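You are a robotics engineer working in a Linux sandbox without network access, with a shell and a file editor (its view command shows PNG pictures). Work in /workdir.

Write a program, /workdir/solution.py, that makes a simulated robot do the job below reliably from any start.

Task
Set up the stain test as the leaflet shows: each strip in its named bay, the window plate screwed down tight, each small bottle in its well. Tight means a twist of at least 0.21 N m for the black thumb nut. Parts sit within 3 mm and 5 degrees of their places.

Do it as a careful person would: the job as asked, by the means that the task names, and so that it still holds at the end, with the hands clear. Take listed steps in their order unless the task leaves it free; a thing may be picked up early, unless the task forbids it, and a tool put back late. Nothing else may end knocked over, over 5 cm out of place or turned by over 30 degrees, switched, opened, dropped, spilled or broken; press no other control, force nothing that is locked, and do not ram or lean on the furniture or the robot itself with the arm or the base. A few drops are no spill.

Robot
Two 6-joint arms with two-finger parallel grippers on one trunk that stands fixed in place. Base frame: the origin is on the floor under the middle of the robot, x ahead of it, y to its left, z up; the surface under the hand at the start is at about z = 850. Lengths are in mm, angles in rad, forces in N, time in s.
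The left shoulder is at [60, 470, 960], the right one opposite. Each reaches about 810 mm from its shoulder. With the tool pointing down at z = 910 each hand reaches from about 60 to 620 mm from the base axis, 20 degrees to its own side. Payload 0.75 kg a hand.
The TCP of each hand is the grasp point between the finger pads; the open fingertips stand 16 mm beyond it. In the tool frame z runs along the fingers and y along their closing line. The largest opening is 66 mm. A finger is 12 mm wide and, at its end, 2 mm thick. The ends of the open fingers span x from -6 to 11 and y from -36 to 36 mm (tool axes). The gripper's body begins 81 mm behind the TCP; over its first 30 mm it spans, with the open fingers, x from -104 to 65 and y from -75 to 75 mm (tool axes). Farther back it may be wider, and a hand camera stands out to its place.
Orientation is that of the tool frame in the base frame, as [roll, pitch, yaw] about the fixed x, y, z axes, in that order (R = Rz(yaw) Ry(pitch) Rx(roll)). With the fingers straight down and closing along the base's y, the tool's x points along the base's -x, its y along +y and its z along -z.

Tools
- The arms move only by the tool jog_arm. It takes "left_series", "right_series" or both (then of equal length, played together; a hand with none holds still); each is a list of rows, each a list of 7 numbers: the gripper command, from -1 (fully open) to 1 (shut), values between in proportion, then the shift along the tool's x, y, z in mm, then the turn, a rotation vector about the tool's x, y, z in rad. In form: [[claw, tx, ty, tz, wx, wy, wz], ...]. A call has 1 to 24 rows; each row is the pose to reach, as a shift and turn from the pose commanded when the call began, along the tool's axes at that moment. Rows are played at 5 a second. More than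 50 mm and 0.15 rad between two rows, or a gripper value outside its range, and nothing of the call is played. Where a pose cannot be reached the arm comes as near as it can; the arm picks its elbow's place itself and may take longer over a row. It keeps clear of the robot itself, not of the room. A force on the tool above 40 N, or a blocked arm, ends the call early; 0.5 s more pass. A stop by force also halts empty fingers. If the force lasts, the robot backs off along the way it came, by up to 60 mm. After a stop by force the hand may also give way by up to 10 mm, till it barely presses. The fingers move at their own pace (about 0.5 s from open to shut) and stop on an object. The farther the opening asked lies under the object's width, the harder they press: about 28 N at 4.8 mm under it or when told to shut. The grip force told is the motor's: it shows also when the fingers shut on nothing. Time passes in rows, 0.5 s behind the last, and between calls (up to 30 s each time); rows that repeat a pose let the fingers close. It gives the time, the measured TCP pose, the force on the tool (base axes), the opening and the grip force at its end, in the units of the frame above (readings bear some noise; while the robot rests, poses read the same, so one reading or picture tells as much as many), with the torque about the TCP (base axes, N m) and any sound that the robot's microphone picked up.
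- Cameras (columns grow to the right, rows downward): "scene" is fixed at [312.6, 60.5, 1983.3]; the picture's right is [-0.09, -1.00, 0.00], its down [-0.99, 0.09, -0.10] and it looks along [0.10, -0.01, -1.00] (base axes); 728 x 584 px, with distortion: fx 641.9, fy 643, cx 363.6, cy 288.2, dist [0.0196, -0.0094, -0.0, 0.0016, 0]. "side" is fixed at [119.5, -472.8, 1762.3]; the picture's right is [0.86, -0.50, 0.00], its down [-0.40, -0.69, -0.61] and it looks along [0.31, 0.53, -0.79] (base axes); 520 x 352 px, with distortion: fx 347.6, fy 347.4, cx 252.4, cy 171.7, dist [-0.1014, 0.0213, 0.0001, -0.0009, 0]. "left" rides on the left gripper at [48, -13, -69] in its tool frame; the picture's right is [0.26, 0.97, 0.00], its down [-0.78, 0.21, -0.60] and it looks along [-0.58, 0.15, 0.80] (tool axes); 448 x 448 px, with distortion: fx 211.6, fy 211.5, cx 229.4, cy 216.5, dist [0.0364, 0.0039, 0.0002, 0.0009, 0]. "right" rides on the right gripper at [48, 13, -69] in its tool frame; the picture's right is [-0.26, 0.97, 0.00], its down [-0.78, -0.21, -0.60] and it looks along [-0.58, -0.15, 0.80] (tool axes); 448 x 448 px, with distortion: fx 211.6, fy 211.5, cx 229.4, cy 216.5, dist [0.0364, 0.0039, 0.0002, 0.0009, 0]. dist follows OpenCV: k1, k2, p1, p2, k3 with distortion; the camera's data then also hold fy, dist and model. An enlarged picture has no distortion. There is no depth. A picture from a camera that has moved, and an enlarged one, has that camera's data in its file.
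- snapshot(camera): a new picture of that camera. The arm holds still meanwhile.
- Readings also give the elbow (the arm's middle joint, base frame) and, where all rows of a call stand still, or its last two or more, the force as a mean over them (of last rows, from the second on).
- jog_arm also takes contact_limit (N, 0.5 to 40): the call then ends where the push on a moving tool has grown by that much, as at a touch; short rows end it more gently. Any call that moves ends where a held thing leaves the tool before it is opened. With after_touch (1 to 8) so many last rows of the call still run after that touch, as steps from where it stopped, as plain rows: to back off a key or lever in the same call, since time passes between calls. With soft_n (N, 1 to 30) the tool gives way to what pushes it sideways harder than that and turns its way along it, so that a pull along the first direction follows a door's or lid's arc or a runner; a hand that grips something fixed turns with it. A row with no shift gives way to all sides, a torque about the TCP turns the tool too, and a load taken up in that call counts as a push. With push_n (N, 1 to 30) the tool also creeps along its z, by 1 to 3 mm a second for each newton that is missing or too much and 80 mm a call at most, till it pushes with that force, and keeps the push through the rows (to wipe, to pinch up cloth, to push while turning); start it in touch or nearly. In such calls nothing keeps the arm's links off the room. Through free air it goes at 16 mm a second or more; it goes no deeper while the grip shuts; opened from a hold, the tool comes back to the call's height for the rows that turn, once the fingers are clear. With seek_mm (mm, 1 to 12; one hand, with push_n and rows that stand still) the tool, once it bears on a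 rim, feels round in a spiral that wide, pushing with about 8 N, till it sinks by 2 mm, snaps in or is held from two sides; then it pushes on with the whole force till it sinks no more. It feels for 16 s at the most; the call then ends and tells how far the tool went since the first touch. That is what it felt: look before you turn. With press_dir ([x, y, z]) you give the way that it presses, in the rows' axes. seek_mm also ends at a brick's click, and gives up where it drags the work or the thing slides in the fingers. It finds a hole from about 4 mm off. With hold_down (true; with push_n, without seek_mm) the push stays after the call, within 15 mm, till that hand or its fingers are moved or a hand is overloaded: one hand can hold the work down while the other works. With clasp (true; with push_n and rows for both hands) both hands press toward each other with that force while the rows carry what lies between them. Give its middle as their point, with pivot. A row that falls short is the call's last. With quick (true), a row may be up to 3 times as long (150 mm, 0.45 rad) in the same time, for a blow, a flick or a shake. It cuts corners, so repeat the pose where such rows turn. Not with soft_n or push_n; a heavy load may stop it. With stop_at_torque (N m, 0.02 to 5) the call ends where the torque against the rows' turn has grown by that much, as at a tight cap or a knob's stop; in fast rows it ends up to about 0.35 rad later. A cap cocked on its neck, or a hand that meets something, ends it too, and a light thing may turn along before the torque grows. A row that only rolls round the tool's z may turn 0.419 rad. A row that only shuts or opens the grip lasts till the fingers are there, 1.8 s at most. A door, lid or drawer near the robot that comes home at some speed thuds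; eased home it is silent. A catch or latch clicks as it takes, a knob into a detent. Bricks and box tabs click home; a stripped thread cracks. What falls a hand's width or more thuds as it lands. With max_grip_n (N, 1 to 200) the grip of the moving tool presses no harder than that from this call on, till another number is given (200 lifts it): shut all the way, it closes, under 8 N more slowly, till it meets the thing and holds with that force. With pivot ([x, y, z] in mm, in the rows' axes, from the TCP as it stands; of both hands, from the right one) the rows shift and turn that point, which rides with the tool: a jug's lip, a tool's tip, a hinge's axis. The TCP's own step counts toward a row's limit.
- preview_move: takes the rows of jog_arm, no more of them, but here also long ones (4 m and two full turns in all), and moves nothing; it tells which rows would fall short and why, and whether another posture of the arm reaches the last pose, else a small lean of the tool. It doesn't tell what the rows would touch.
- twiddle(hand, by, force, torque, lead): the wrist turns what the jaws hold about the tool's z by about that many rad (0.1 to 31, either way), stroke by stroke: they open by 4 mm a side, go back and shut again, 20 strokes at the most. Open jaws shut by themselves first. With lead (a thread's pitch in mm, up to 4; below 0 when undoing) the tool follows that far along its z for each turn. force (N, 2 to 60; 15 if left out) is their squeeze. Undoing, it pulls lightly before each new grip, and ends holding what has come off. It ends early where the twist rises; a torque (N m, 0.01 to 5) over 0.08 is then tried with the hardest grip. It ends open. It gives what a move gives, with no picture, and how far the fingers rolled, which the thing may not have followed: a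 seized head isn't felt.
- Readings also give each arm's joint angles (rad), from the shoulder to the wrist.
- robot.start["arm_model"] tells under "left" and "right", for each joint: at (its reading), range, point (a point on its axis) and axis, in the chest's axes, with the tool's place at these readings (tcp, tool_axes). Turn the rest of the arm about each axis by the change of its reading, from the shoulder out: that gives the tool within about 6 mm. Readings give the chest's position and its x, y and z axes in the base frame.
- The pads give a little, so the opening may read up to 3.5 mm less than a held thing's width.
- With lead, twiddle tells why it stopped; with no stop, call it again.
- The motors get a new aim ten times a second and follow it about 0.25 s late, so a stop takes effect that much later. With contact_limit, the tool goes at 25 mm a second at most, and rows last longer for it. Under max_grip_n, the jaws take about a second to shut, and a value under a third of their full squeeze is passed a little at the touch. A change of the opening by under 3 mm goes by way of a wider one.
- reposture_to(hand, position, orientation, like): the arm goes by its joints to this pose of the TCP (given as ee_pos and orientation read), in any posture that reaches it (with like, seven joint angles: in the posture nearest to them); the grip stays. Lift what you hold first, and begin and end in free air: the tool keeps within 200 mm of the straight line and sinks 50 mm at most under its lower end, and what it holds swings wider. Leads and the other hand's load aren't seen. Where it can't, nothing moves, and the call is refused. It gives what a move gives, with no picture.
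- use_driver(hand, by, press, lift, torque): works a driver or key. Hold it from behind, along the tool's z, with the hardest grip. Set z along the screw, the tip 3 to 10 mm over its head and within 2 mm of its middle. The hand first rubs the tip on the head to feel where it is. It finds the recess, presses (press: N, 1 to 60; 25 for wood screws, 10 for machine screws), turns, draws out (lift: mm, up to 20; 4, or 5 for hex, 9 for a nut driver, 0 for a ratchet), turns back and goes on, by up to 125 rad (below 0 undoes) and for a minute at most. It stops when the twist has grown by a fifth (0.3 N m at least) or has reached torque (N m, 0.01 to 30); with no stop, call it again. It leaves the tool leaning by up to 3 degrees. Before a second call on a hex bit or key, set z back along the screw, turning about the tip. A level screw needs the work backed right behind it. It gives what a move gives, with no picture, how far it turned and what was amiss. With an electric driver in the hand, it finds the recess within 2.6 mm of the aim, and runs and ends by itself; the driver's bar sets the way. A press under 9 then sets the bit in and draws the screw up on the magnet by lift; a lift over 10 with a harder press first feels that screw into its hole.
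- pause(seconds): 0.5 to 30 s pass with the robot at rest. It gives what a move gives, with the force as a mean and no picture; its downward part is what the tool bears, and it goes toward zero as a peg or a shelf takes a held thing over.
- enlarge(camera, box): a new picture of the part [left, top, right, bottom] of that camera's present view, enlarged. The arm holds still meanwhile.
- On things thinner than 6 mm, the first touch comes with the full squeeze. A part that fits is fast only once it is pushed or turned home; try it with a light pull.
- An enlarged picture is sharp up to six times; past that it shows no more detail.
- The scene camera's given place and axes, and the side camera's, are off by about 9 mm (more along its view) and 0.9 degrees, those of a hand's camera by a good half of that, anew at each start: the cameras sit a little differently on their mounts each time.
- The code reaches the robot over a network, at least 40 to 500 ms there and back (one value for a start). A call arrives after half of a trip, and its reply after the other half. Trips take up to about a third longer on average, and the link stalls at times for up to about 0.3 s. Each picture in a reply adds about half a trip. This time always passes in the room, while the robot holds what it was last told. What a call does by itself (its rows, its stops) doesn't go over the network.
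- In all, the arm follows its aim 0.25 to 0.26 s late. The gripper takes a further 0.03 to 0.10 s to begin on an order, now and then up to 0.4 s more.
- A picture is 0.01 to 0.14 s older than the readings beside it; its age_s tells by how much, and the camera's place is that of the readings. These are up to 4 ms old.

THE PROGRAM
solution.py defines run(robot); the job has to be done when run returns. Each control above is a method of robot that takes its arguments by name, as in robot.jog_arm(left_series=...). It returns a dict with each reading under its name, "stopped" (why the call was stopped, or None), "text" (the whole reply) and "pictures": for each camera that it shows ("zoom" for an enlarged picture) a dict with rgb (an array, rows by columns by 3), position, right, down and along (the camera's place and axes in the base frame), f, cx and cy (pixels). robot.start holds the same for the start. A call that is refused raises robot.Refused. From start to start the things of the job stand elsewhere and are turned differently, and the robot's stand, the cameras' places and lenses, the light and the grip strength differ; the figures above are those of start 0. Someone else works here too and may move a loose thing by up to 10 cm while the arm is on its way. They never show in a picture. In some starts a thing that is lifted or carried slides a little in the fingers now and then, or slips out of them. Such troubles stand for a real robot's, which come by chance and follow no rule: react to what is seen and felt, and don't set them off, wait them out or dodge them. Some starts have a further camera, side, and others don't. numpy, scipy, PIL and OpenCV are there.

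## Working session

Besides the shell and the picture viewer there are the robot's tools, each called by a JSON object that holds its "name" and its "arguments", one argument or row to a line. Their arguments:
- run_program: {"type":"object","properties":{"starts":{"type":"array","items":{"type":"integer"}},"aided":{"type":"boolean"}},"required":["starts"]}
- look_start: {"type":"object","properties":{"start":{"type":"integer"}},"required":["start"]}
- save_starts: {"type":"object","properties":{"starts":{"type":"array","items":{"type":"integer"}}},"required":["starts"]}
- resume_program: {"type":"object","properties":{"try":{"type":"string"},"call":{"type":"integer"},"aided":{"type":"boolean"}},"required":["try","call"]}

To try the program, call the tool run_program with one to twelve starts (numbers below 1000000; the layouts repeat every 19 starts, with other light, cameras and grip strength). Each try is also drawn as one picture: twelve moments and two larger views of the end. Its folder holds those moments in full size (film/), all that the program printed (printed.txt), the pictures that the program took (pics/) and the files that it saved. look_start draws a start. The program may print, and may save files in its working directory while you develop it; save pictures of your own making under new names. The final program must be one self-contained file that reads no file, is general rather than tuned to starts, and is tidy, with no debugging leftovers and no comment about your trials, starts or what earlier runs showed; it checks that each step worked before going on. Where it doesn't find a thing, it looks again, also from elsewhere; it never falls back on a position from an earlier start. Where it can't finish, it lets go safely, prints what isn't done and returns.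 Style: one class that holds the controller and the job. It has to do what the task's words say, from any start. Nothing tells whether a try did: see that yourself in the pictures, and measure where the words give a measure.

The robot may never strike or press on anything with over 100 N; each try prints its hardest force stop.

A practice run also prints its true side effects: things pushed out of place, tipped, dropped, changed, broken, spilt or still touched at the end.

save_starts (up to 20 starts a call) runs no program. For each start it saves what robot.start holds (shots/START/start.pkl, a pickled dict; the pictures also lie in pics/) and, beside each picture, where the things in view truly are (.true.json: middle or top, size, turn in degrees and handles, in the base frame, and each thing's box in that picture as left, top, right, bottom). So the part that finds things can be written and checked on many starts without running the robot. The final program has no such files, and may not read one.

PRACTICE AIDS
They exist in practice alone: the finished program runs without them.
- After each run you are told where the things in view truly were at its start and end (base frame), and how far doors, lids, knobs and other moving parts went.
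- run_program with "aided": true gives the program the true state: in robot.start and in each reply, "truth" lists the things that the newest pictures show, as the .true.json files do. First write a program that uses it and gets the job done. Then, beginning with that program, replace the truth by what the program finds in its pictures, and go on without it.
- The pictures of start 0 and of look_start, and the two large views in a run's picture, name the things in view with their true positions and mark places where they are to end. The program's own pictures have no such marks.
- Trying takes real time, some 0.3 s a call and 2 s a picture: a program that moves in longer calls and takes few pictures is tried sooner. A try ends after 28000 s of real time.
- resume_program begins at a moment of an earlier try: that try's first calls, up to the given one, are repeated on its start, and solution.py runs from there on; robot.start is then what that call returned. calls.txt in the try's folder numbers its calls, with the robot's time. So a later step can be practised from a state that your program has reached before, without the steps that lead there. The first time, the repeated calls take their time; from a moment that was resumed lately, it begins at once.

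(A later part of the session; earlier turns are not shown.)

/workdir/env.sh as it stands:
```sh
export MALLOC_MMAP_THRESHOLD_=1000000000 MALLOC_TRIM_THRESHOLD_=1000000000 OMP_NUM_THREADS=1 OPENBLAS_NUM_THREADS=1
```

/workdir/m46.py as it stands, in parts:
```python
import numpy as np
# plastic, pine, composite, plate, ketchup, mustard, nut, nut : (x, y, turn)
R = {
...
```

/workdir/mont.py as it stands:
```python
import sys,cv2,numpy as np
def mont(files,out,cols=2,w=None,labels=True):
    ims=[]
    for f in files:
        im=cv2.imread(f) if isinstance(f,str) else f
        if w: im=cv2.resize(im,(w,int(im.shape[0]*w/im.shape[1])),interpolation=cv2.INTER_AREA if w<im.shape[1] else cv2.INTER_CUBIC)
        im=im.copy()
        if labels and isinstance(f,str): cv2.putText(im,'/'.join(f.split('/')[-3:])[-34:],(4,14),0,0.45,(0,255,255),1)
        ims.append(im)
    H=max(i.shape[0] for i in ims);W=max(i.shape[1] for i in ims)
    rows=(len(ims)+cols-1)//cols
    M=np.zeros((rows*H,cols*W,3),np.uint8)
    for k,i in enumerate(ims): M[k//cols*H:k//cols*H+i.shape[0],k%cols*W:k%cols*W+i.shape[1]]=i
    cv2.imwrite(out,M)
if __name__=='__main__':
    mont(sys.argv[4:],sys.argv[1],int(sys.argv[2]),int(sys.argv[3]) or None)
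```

{"name": "run_program", "arguments": {
  "starts": [1036,1037,1038,1039,1040,1041,1042,1043,1044,1045,1046,1047]
}}

```text
start 1036: the program ran to its end; ended at 1462 s after 962 calls; force stops 0; side effects: none; picture: runs/051_start1036/film.png
truly, at the start (base frame, mm): plastic test strip middle [581.0, 346.0, 862.0], turned -162.0 degrees; pine test strip middle [419.0, 389.0, 862.0], turned 95.0 degrees; composite test strip middle [422.0, 293.0, 862.0], turned -91.0 degrees; window plate middle [367.0, 40.0, 868.0], turned -101.0 degrees; small ketchup bottle middle [610.0, -376.0, 920.0], turned 40.0 degrees; small mustard bottle middle [470.0, -477.0, 920.0], turned 78.0 degrees; black thumb nut middle [361.0, -365.0, 859.0], turned -60.0 degrees; black thumb nut middle [360.0, -260.0, 859.0], turned 52.0 degrees; plate rest middle [367.0, 40.0, 857.0], turned -101.0 degrees; stain test plank middle [510.0, -60.0, 894.0], turned -90.0 degrees
truly, at the end (base frame, mm): plastic test strip middle [507.0, 16.0, 903.0], turned 89.0 degrees; pine test strip middle [507.0, -58.0, 903.0], turned -91.0 degrees; composite test strip middle [507.0, -133.0, 903.0], turned 89.0 degrees; window plate middle [508.0, -59.0, 920.0], turned -90.0 degrees; small ketchup bottle middle [529.0, 126.0, 961.0], turned 114.0 degrees; small mustard bottle middle [526.0, -245.0, 961.0], turned 108.0 degrees; black thumb nut middle [509.0, 66.0, 933.0], turned -79.0 degrees; black thumb nut middle [506.0, -184.0, 933.0], turned 53.0 degrees
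Trying again: the left arm was stopped: stopped in row 6 (left hand): the held thing left the tool; the commanded pose is now the measured one.
Trying again: the fingers did not close on the thumb nut.
Trying again: the fingers did not close on the thumb nut.
The thumb nuts are tight, at 0.36 and 0.30 N m.
The stain test is set up.

start 1037: the program ran to its end; ended at 998 s after 627 calls; force stops 0; side effects: none; picture: runs/051_start1037/film.png
truly, at the start (base frame, mm): plastic test strip middle [558.0, 286.0, 862.0], turned -155.0 degrees; pine test strip middle [418.0, 406.0, 862.0], turned -139.0 degrees; composite test strip middle [300.0, 174.0, 862.0], turned -2.0 degrees; window plate middle [306.0, -136.0, 868.0], turned -95.0 degrees; small ketchup bottle middle [508.0, -369.0, 920.0], turned 86.0 degrees; small mustard bottle middle [367.0, -363.0, 920.0], turned -30.0 degrees; black thumb nut middle [286.0, -371.0, 859.0], turned -72.0 degrees; black thumb nut middle [510.0, -276.0, 859.0], turned 132.0 degrees; plate rest middle [306.0, -136.0, 857.0], turned -95.0 degrees; stain test plank middle [460.0, -10.0, 894.0], turned -90.0 degrees; stain test leaflet middle [669.0, -93.0, 983.0], turned -92.0 degrees
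truly, at the end (base frame, mm): plastic test strip middle [458.0, 66.0, 903.0], turned -90.0 degrees; pine test strip middle [457.0, -9.0, 903.0], turned 90.0 degrees; composite test strip middle [458.0, -84.0, 903.0], turned -90.0 degrees; window plate middle [458.0, -9.0, 920.0], turned -90.0 degrees; small ketchup bottle middle [477.0, 176.0, 961.0], turned 161.0 degrees; small mustard bottle middle [478.0, -195.0, 961.0], turned -16.0 degrees; black thumb nut middle [457.0, 115.0, 933.0], turned -123.0 degrees; black thumb nut middle [458.0, -135.0, 933.0], turned 96.0 degrees; plate rest middle [306.0, -136.0, 857.0], turned -95.0 degrees
The thumb nuts are tight, at 0.40 and 0.46 N m.
The stain test is set up.

start 1038: the program ran to its end; ended at 1085 s after 643 calls; force stops 0; side effects: none; picture: runs/051_start1038/film.png
truly, at the start (base frame, mm): plastic test strip middle [317.0, 462.0, 862.0], turned -77.0 degrees; pine test strip middle [558.0, 422.0, 862.0], turned -105.0 degrees; composite test strip middle [319.0, 331.0, 862.0], turned -78.0 degrees; window plate middle [310.0, -19.0, 868.0], turned -92.0 degrees; small ketchup bottle middle [322.0, -210.0, 920.0], turned 148.0 degrees; small mustard bottle middle [378.0, -329.0, 920.0], turned 96.0 degrees; black thumb nut middle [424.0, -258.0, 859.0], turned -75.0 degrees; black thumb nut middle [291.0, -297.0, 859.0], turned -50.0 degrees; plate rest middle [310.0, -19.0, 857.0], turned -92.0 degrees; stain test plank middle [460.0, 40.0, 894.0], turned -90.0 degrees; stain test leaflet middle [653.0, 13.0, 983.0], turned -92.0 degrees
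truly, at the end (base frame, mm): plastic test strip middle [458.0, 114.0, 903.0], turned -90.0 degrees; pine test strip middle [458.0, 39.0, 903.0], turned -90.0 degrees; composite test strip middle [458.0, -36.0, 903.0], turned 90.0 degrees; window plate middle [458.0, 39.0, 920.0], turned -90.0 degrees; small ketchup bottle middle [477.0, 224.0, 961.0], turned -152.0 degrees; small mustard bottle middle [477.0, -146.0, 961.0], turned 110.0 degrees; black thumb nut middle [458.0, -86.0, 933.0], turned 80.0 degrees; black thumb nut middle [458.0, 164.0, 933.0], turned -165.0 degrees; plate rest middle [309.0, -19.0, 857.0], turned -92.0 degrees
The thumb nuts are tight, at 0.39 and 0.36 N m.
The stain test is set up.

start 1039: the program ran to its end; ended at 1270 s after 645 calls; force stops 0; side effects: none; picture: runs/051_start1039/film.png
truly, at the start (base frame, mm): plastic test strip middle [581.0, 383.0, 862.0], turned -44.0 degrees; pine test strip middle [344.0, 423.0, 862.0], turned -72.0 degrees; composite test strip middle [322.0, 294.0, 862.0], turned -13.0 degrees; window plate middle [317.0, -71.0, 868.0], turned -100.0 degrees; small ketchup bottle middle [336.0, -407.0, 920.0], turned 157.0 degrees; small mustard bottle middle [315.0, -328.0, 920.0], turned 6.0 degrees; black thumb nut middle [465.0, -285.0, 859.0], turned 103.0 degrees; black thumb nut middle [509.0, -218.0, 859.0], turned -14.0 degrees; plate rest middle [317.0, -71.0, 857.0], turned -100.0 degrees; stain test plank middle [460.0, 40.0, 894.0], turned -90.0 degrees; stain test leaflet middle [656.0, 15.0, 983.0], turned -87.0 degrees
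truly, at the end (base frame, mm): plastic test strip middle [458.0, 114.0, 903.0], turned -90.0 degrees; pine test strip middle [458.0, 40.0, 903.0], turned -90.0 degrees; composite test strip middle [458.0, -36.0, 903.0], turned 90.0 degrees; window plate middle [458.0, 39.0, 920.0], turned -90.0 degrees; small ketchup bottle middle [479.0, 225.0, 961.0], turned -143.0 degrees; small mustard bottle middle [477.0, -146.0, 961.0], turned 7.0 degrees; black thumb nut middle [458.0, 164.0, 933.0], turned 143.0 degrees; black thumb nut middle [458.0, -86.0, 933.0], turned -54.0 degrees; plate rest middle [316.0, -70.0, 857.0], turned -100.0 degrees
The thumb nuts are tight, at 0.49 and 0.37 N m.
The stain test is set up.

start 1040: the program ran to its end; ended at 1207 s after 724 calls; force stops 0; side effects: none; picture: runs/051_start1040/film.png
truly, at the start (base frame, mm): plastic test strip middle [497.0, 297.0, 862.0], turned -124.0 degrees; pine test strip middle [360.0, 369.0, 862.0], turned -114.0 degrees; composite test strip middle [321.0, 234.0, 862.0], turned -21.0 degrees; window plate middle [333.0, 2.0, 868.0], turned -90.0 degrees; small ketchup bottle middle [566.0, -322.0, 920.0], turned 45.0 degrees; small mustard bottle middle [423.0, -313.0, 920.0], turned 131.0 degrees; black thumb nut middle [318.0, -316.0, 859.0], turned -103.0 degrees; black thumb nut middle [303.0, -386.0, 859.0], turned 68.0 degrees; plate rest middle [333.0, 2.0, 857.0], turned -90.0 degrees; stain test plank middle [460.0, -10.0, 894.0], turned -90.0 degrees; stain test leaflet middle [653.0, 17.0, 983.0], turned -92.0 degrees
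truly, at the end (base frame, mm): plastic test strip middle [460.0, 65.0, 903.0], turned -90.0 degrees; pine test strip middle [460.0, -9.0, 903.0], turned 90.0 degrees; composite test strip middle [460.0, -84.0, 903.0], turned -90.0 degrees; window plate middle [460.0, -9.0, 920.0], turned -90.0 degrees; small ketchup bottle middle [480.0, 175.0, 961.0], turned 135.0 degrees; small mustard bottle middle [478.0, -195.0, 961.0], turned 131.0 degrees; black thumb nut middle [460.0, -135.0, 933.0], turned 129.0 degrees; black thumb nut middle [460.0, 115.0, 933.0], turned 171.0 degrees
Trying again: the plastic strip is not where it was.
Trying again: the plastic strip has slipped out of the fingers.
The thumb nuts are tight, at 0.36 and 0.52 N m.
The stain test is set up.

start 1041: the program ran to its end; ended at 1104 s after 718 calls; force stops 0; side effects: none; picture: runs/051_start1041/film.png
truly, at the start (base frame, mm): plastic test strip middle [600.0, 331.0, 862.0], turned -26.0 degrees; pine test strip middle [334.0, 506.0, 862.0], turned 15.0 degrees; composite test strip middle [436.0, 424.0, 862.0], turned -17.0 degrees; window plate middle [313.0, 195.0, 868.0], turned -84.0 degrees; small ketchup bottle middle [538.0, -317.0, 920.0], turned 78.0 degrees; small mustard bottle middle [310.0, -148.0, 920.0], turned 139.0 degrees; black thumb nut middle [350.0, -228.0, 859.0], turned -93.0 degrees; black thumb nut middle [441.0, -249.0, 859.0], turned -126.0 degrees; plate rest middle [313.0, 195.0, 857.0], turned -84.0 degrees; stain test plank middle [460.0, 90.0, 894.0], turned -90.0 degrees; stain test leaflet middle [657.0, -21.0, 983.0], turned -90.0 degrees
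truly, at the end (base frame, mm): plastic test strip middle [460.0, 162.0, 903.0], turned -91.0 degrees; pine test strip middle [459.0, 87.0, 903.0], turned -91.0 degrees; composite test strip middle [458.0, 13.0, 903.0], turned -90.0 degrees; window plate middle [459.0, 86.0, 920.0], turned -90.0 degrees; small ketchup bottle middle [480.0, 272.0, 961.0], turned 155.0 degrees; small mustard bottle middle [477.0, -98.0, 961.0], turned 142.0 degrees; black thumb nut middle [460.0, 212.0, 933.0], turned 71.0 degrees; black thumb nut middle [457.0, -38.0, 933.0], turned -174.0 degrees; plate rest middle [313.0, 196.0, 857.0], turned -84.0 degrees
The thumb nuts are tight, at 0.52 and 0.40 N m.
The stain test is set up.

start 1042: the program ran to its end; ended at 1156 s after 737 calls; force stops 0; side effects: none; picture: runs/051_start1042/film.png
truly, at the start (base frame, mm): plastic test strip middle [645.0, 322.0, 862.0], turned -17.0 degrees; pine test strip middle [498.0, 296.0, 862.0], turned 27.0 degrees; composite test strip middle [526.0, 402.0, 862.0], turned -96.0 degrees; window plate middle [350.0, -40.0, 868.0], turned -99.0 degrees; small ketchup bottle middle [397.0, -361.0, 920.0], turned 166.0 degrees; small mustard bottle middle [516.0, -343.0, 920.0], turned -98.0 degrees; black thumb nut middle [577.0, -333.0, 859.0], turned 10.0 degrees; black thumb nut middle [366.0, -296.0, 859.0], turned 24.0 degrees; plate rest middle [350.0, -40.0, 857.0], turned -99.0 degrees; stain test plank middle [510.0, -10.0, 894.0], turned -90.0 degrees
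truly, at the end (base frame, mm): plastic test strip middle [505.0, 65.0, 903.0], turned -89.0 degrees; pine test strip middle [506.0, -11.0, 903.0], turned 91.0 degrees; composite test strip middle [507.0, -85.0, 903.0], turned 91.0 degrees; window plate middle [506.0, -10.0, 920.0], turned -89.0 degrees; small ketchup bottle middle [523.0, 175.0, 961.0], turned -132.0 degrees; small mustard bottle middle [530.0, -195.0, 961.0], turned -82.0 degrees; black thumb nut middle [508.0, -135.0, 933.0], turned -91.0 degrees; black thumb nut middle [504.0, 115.0, 933.0], turned -20.0 degrees
The thumb nuts are tight, at 0.35 and 0.43 N m.
The stain test is set up.

start 1043: the program ran to its end; ended at 1259 s after 821 calls; force stops 0; side effects: none; picture: runs/051_start1043/film.png
truly, at the start (base frame, mm): plastic test strip middle [681.0, 258.0, 862.0], turned -107.0 degrees; pine test strip middle [627.0, 386.0, 862.0], turned 95.0 degrees; composite test strip middle [415.0, 332.0, 862.0], turned 92.0 degrees; window plate middle [340.0, 20.0, 868.0], turned -96.0 degrees; small ketchup bottle middle [518.0, -471.0, 920.0], turned -172.0 degrees; small mustard bottle middle [453.0, -357.0, 920.0], turned 32.0 degrees; black thumb nut middle [394.0, -195.0, 859.0], turned 54.0 degrees; black thumb nut middle [533.0, -332.0, 859.0], turned -69.0 degrees; plate rest middle [340.0, 20.0, 857.0], turned -96.0 degrees; stain test plank middle [510.0, -10.0, 894.0], turned -90.0 degrees
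truly, at the end (base frame, mm): plastic test strip middle [507.0, 65.0, 903.0], turned -90.0 degrees; pine test strip middle [508.0, -10.0, 903.0], turned 90.0 degrees; composite test strip middle [508.0, -85.0, 903.0], turned -90.0 degrees; window plate middle [507.0, -10.0, 920.0], turned -89.0 degrees; small ketchup bottle middle [526.0, 175.0, 961.0], turned -83.0 degrees; small mustard bottle middle [528.0, -195.0, 961.0], turned 46.0 degrees; black thumb nut middle [508.0, -135.0, 933.0], turned 54.0 degrees; black thumb nut middle [506.0, 115.0, 933.0], turned -124.0 degrees
Trying again: the composite strip is not where it was.
Trying again: the window plate has slipped out of the fingers.
The thumb nuts are tight, at 0.48 and 0.39 N m.
The stain test is set up.

start 1044: the program ran to its end; ended at 1300 s after 758 calls; force stops 0; side effects: none; picture: runs/051_start1044/film.png
truly, at the start (base frame, mm): plastic test strip middle [481.0, 343.0, 862.0], turned 77.0 degrees; pine test strip middle [489.0, 455.0, 862.0], turned -135.0 degrees; composite test strip middle [352.0, 370.0, 862.0], turned -106.0 degrees; window plate middle [333.0, 76.0, 868.0], turned -88.0 degrees; small ketchup bottle middle [430.0, -300.0, 920.0], turned 127.0 degrees; small mustard bottle middle [392.0, -430.0, 920.0], turned -163.0 degrees; black thumb nut middle [355.0, -186.0, 859.0], turned 24.0 degrees; black thumb nut middle [676.0, -195.0, 859.0], turned 104.0 degrees; plate rest middle [333.0, 76.0, 857.0], turned -88.0 degrees; stain test plank middle [510.0, 40.0, 894.0], turned -90.0 degrees
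truly, at the end (base frame, mm): plastic test strip middle [510.0, 115.0, 903.0], turned 90.0 degrees; pine test strip middle [510.0, 40.0, 903.0], turned 90.0 degrees; composite test strip middle [510.0, -35.0, 903.0], turned 90.0 degrees; window plate middle [510.0, 39.0, 920.0], turned -90.0 degrees; small ketchup bottle middle [530.0, 225.0, 961.0], turned -23.0 degrees; small mustard bottle middle [531.0, -145.0, 961.0], turned -148.0 degrees; black thumb nut middle [510.0, -85.0, 933.0], turned 162.0 degrees; black thumb nut middle [510.0, 165.0, 933.0], turned -2.0 degrees; plate rest middle [332.0, 76.0, 857.0], turned -88.0 degrees
Trying again: the thumb nut is not where it was.
The thumb nuts are tight, at 0.53 and 0.35 N m.
The stain test is set up.

start 1045: the program ran to its end; ended at 1855 s after 874 calls; force stops 0; side effects: none; picture: runs/051_start1045/film.png
truly, at the start (base frame, mm): plastic test strip middle [580.0, 423.0, 862.0], turned -124.0 degrees; pine test strip middle [407.0, 451.0, 862.0], turned -84.0 degrees; composite test strip middle [389.0, 341.0, 862.0], turned 129.0 degrees; window plate middle [342.0, 66.0, 868.0], turned -83.0 degrees; small ketchup bottle middle [468.0, -279.0, 920.0], turned -45.0 degrees; small mustard bottle middle [354.0, -303.0, 920.0], turned -33.0 degrees; black thumb nut middle [388.0, -165.0, 859.0], turned 173.0 degrees; black thumb nut middle [632.0, -309.0, 859.0], turned -60.0 degrees; plate rest middle [342.0, 66.0, 857.0], turned -83.0 degrees; stain test plank middle [510.0, 40.0, 894.0], turned -90.0 degrees; stain test leaflet middle [711.0, 94.0, 983.0], turned -92.0 degrees
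truly, at the end (base frame, mm): plastic test strip middle [508.0, 115.0, 903.0], turned -91.0 degrees; pine test strip middle [508.0, 40.0, 903.0], turned 90.0 degrees; composite test strip middle [506.0, -35.0, 903.0], turned -91.0 degrees; window plate middle [508.0, 40.0, 920.0], turned -91.0 degrees; small ketchup bottle middle [529.0, 225.0, 961.0], turned -166.0 degrees; small mustard bottle middle [524.0, -146.0, 961.0], turned -35.0 degrees; black thumb nut middle [506.0, -85.0, 933.0], turned 161.0 degrees; black thumb nut middle [509.0, 165.0, 933.0], turned -126.0 degrees; plate rest middle [343.0, 65.0, 857.0], turned -83.0 degrees
Trying again: the thumb nut is not where it was.
The thumb nuts are tight, at 0.41 and 0.44 N m.
The stain test is set up.

start 1046: the program ran to its end; ended at 1448 s after 967 calls; force stops 0; side effects: none; picture: runs/051_start1046/film.png
truly, at the start (base frame, mm): plastic test strip middle [591.0, 269.0, 862.0], turned 103.0 degrees; pine test strip middle [382.0, 322.0, 862.0], turned 23.0 degrees; composite test strip middle [356.0, 190.0, 862.0], turned 138.0 degrees; window plate middle [366.0, -35.0, 868.0], turned -84.0 degrees; small ketchup bottle middle [437.0, -326.0, 920.0], turned 19.0 degrees; small mustard bottle middle [559.0, -532.0, 920.0], turned 138.0 degrees; black thumb nut middle [371.0, -226.0, 859.0], turned -166.0 degrees; black thumb nut middle [452.0, -429.0, 859.0], turned 100.0 degrees; plate rest middle [366.0, -35.0, 857.0], turned -84.0 degrees; stain test plank middle [510.0, -60.0, 894.0], turned -90.0 degrees
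truly, at the end (base frame, mm): plastic test strip middle [499.0, 17.0, 903.0], turned 92.0 degrees; pine test strip middle [501.0, -57.0, 903.0], turned -88.0 degrees; composite test strip middle [503.0, -132.0, 903.0], turned 92.0 degrees; window plate middle [502.0, -57.0, 920.0], turned -88.0 degrees; small ketchup bottle middle [515.0, 127.0, 961.0], turned 66.0 degrees; small mustard bottle middle [526.0, -242.0, 961.0], turned 169.0 degrees; black thumb nut middle [505.0, -182.0, 933.0], turned 143.0 degrees; black thumb nut middle [497.0, 68.0, 933.0], turned -6.0 degrees
The thumb nuts are tight, at 0.53 and 0.44 N m.
The stain test is set up.

start 1047: the program ran to its end; ended at 1376 s after 875 calls; force stops 0; side effects: none; picture: runs/051_start1047/film.png
truly, at the start (base frame, mm): plastic test strip middle [627.0, 327.0, 862.0], turned -40.0 degrees; pine test strip middle [503.0, 278.0, 862.0], turned -13.0 degrees; composite test strip middle [354.0, 318.0, 862.0], turned 20.0 degrees; window plate middle [372.0, -89.0, 868.0], turned -92.0 degrees; small ketchup bottle middle [627.0, -380.0, 920.0], turned -147.0 degrees; small mustard bottle middle [542.0, -344.0, 920.0], turned -22.0 degrees; black thumb nut middle [432.0, -482.0, 859.0], turned -115.0 degrees; black thumb nut middle [525.0, -424.0, 859.0], turned 159.0 degrees; plate rest middle [372.0, -89.0, 857.0], turned -92.0 degrees; stain test plank middle [510.0, -60.0, 894.0], turned -90.0 degrees
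truly, at the end (base frame, mm): plastic test strip middle [509.0, 14.0, 903.0], turned -90.0 degrees; pine test strip middle [509.0, -60.0, 903.0], turned -90.0 degrees; composite test strip middle [509.0, -135.0, 903.0], turned -90.0 degrees; window plate middle [509.0, -61.0, 920.0], turned -90.0 degrees; small ketchup bottle middle [528.0, 126.0, 961.0], turned -72.0 degrees; small mustard bottle middle [529.0, -245.0, 961.0], turned -6.0 degrees; black thumb nut middle [509.0, 65.0, 933.0], turned -123.0 degrees; black thumb nut middle [508.0, -185.0, 933.0], turned 161.0 degrees; plate rest middle [372.0, -89.0, 857.0], turned -92.0 degrees
The thumb nuts are tight, at 0.50 and 0.35 N m.
The stain test is set up.
```

```bash
cd /workdir; . ./env.sh
python - <<'E'
src=open('m46.py').read()
R="""R = {
1036:[(507,16,89),(507,-58,-91),(507,-133,89),(508,-59,-90),(529,126),(526,-245),(509,66),(506,-184)],
1037:[(458,66,-90),(457,-9,90),(458,-84,-90),(458,-9,-90),(477,176),(478,-195),(457,115),(458,-135)],
1038:[(458,114,-90),(458,39,-90),(458,-36,90),(458,39,-90),(477,224),(477,-146),(458,-86),(458,164)],
1039:[(458,114,-90),(458,40,-90),(458,-36,90),(458,39,-90),(479,225),(477,-146),(458,164),(458,-86)],
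1040:[(460,65,-90),(460,-9,90),(460,-84,-90),(460,-9,-90),(480,175),(478,-195),(460,-135),(460,115)],
1041:[(460,162,-91),(459,87,-91),(458,13,-90),(459,86,-90),(480,272),(477,-98),(460,212),(457,-38)],
1042:[(505,65,-89),(506,-11,91),(507,-85,91),(506,-10,-89),(523,175),(530,-195),(508,-135),(504,115)],
1043:[(507,65,-90),(508,-10,90),(508,-85,-90),(507,-10,-89),(526,175),(528,-195),(508,-135),(506,115)],
1044:[(510,115,90),(510,40,90),(510,-35,90),(510,39,-90),(530,225),(531,-145),(510,-85),(510,165)],
1045:[(508,115,-91),(508,40,90),(506,-35,-91),(508,40,-91),(529,225),(524,-146),(506,-85),(509,165)],
1046:[(499,17,92),(501,-57,-88),(503,-132,92),(502,-57,-88),(515,127),(526,-242),(505,-182),(497,68)],
1047:[(509,14,-90),(509,-60,-90),(509,-135,-90),(509,-61,-90),(528,126),(529,-245),(509,65),(508,-185)]}
"""
exec("import numpy as np\n"+R+src[src.index('want ='):])
E
cmp solution.py runs/051_start1036/solution.py && echo "solution.py is the file that was tried"
rm -f v/a.png; python mont.py v/a.png 4 320 runs/051_start*/film/11_*.png
```

```text
1036 [1.4 1.1 1.1 0.5 0.8 1.1] max turn 0.7
1037 [1.3 1.1 1.  1.1 1.  0.3] max turn 0.2
1038 [0. 0. 0. 0. 1. 1.] max turn 0.0
1039 [0.  1.  0.  0.  1.4 1. ] max turn 0.0
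1040 [0. 1. 1. 1. 0. 2.] max turn 0.0
1041 [0.6 0.5 1.1 1.1 0.8 0.8] max turn 0.7
1042 [0.2 1.  0.2 0.  0.3 1.1] max turn 0.1
1043 [0.6 1.  0.4 0.  0.5 0.5] max turn 0.5
1044 [0. 0. 0. 1. 0. 1.] max turn 0.0
1045 [0.4 0.5 0.6 0.5 0.8 1.5] max turn 0.7
1046 [1.  0.  0.4 1.  1.5 1.2] max turn 0.2
1047 [1.  0.5 0.8 1.1 1.6 1.2] max turn 0.2
solution.py is the file that was tried
```

View /workdir/v/a.png

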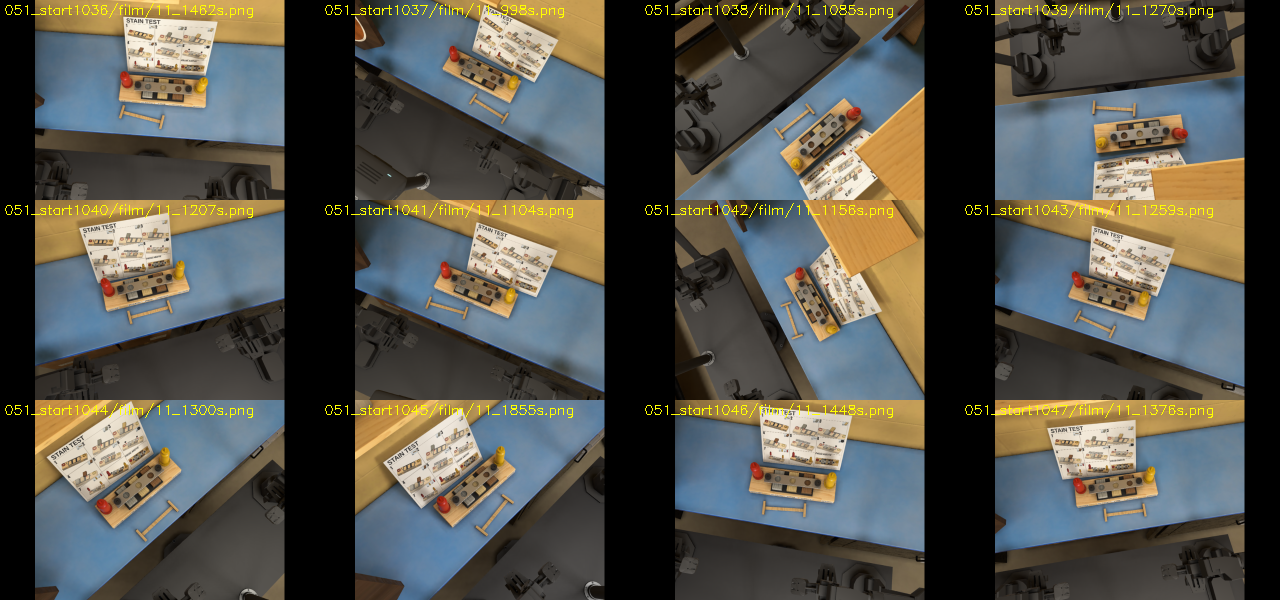

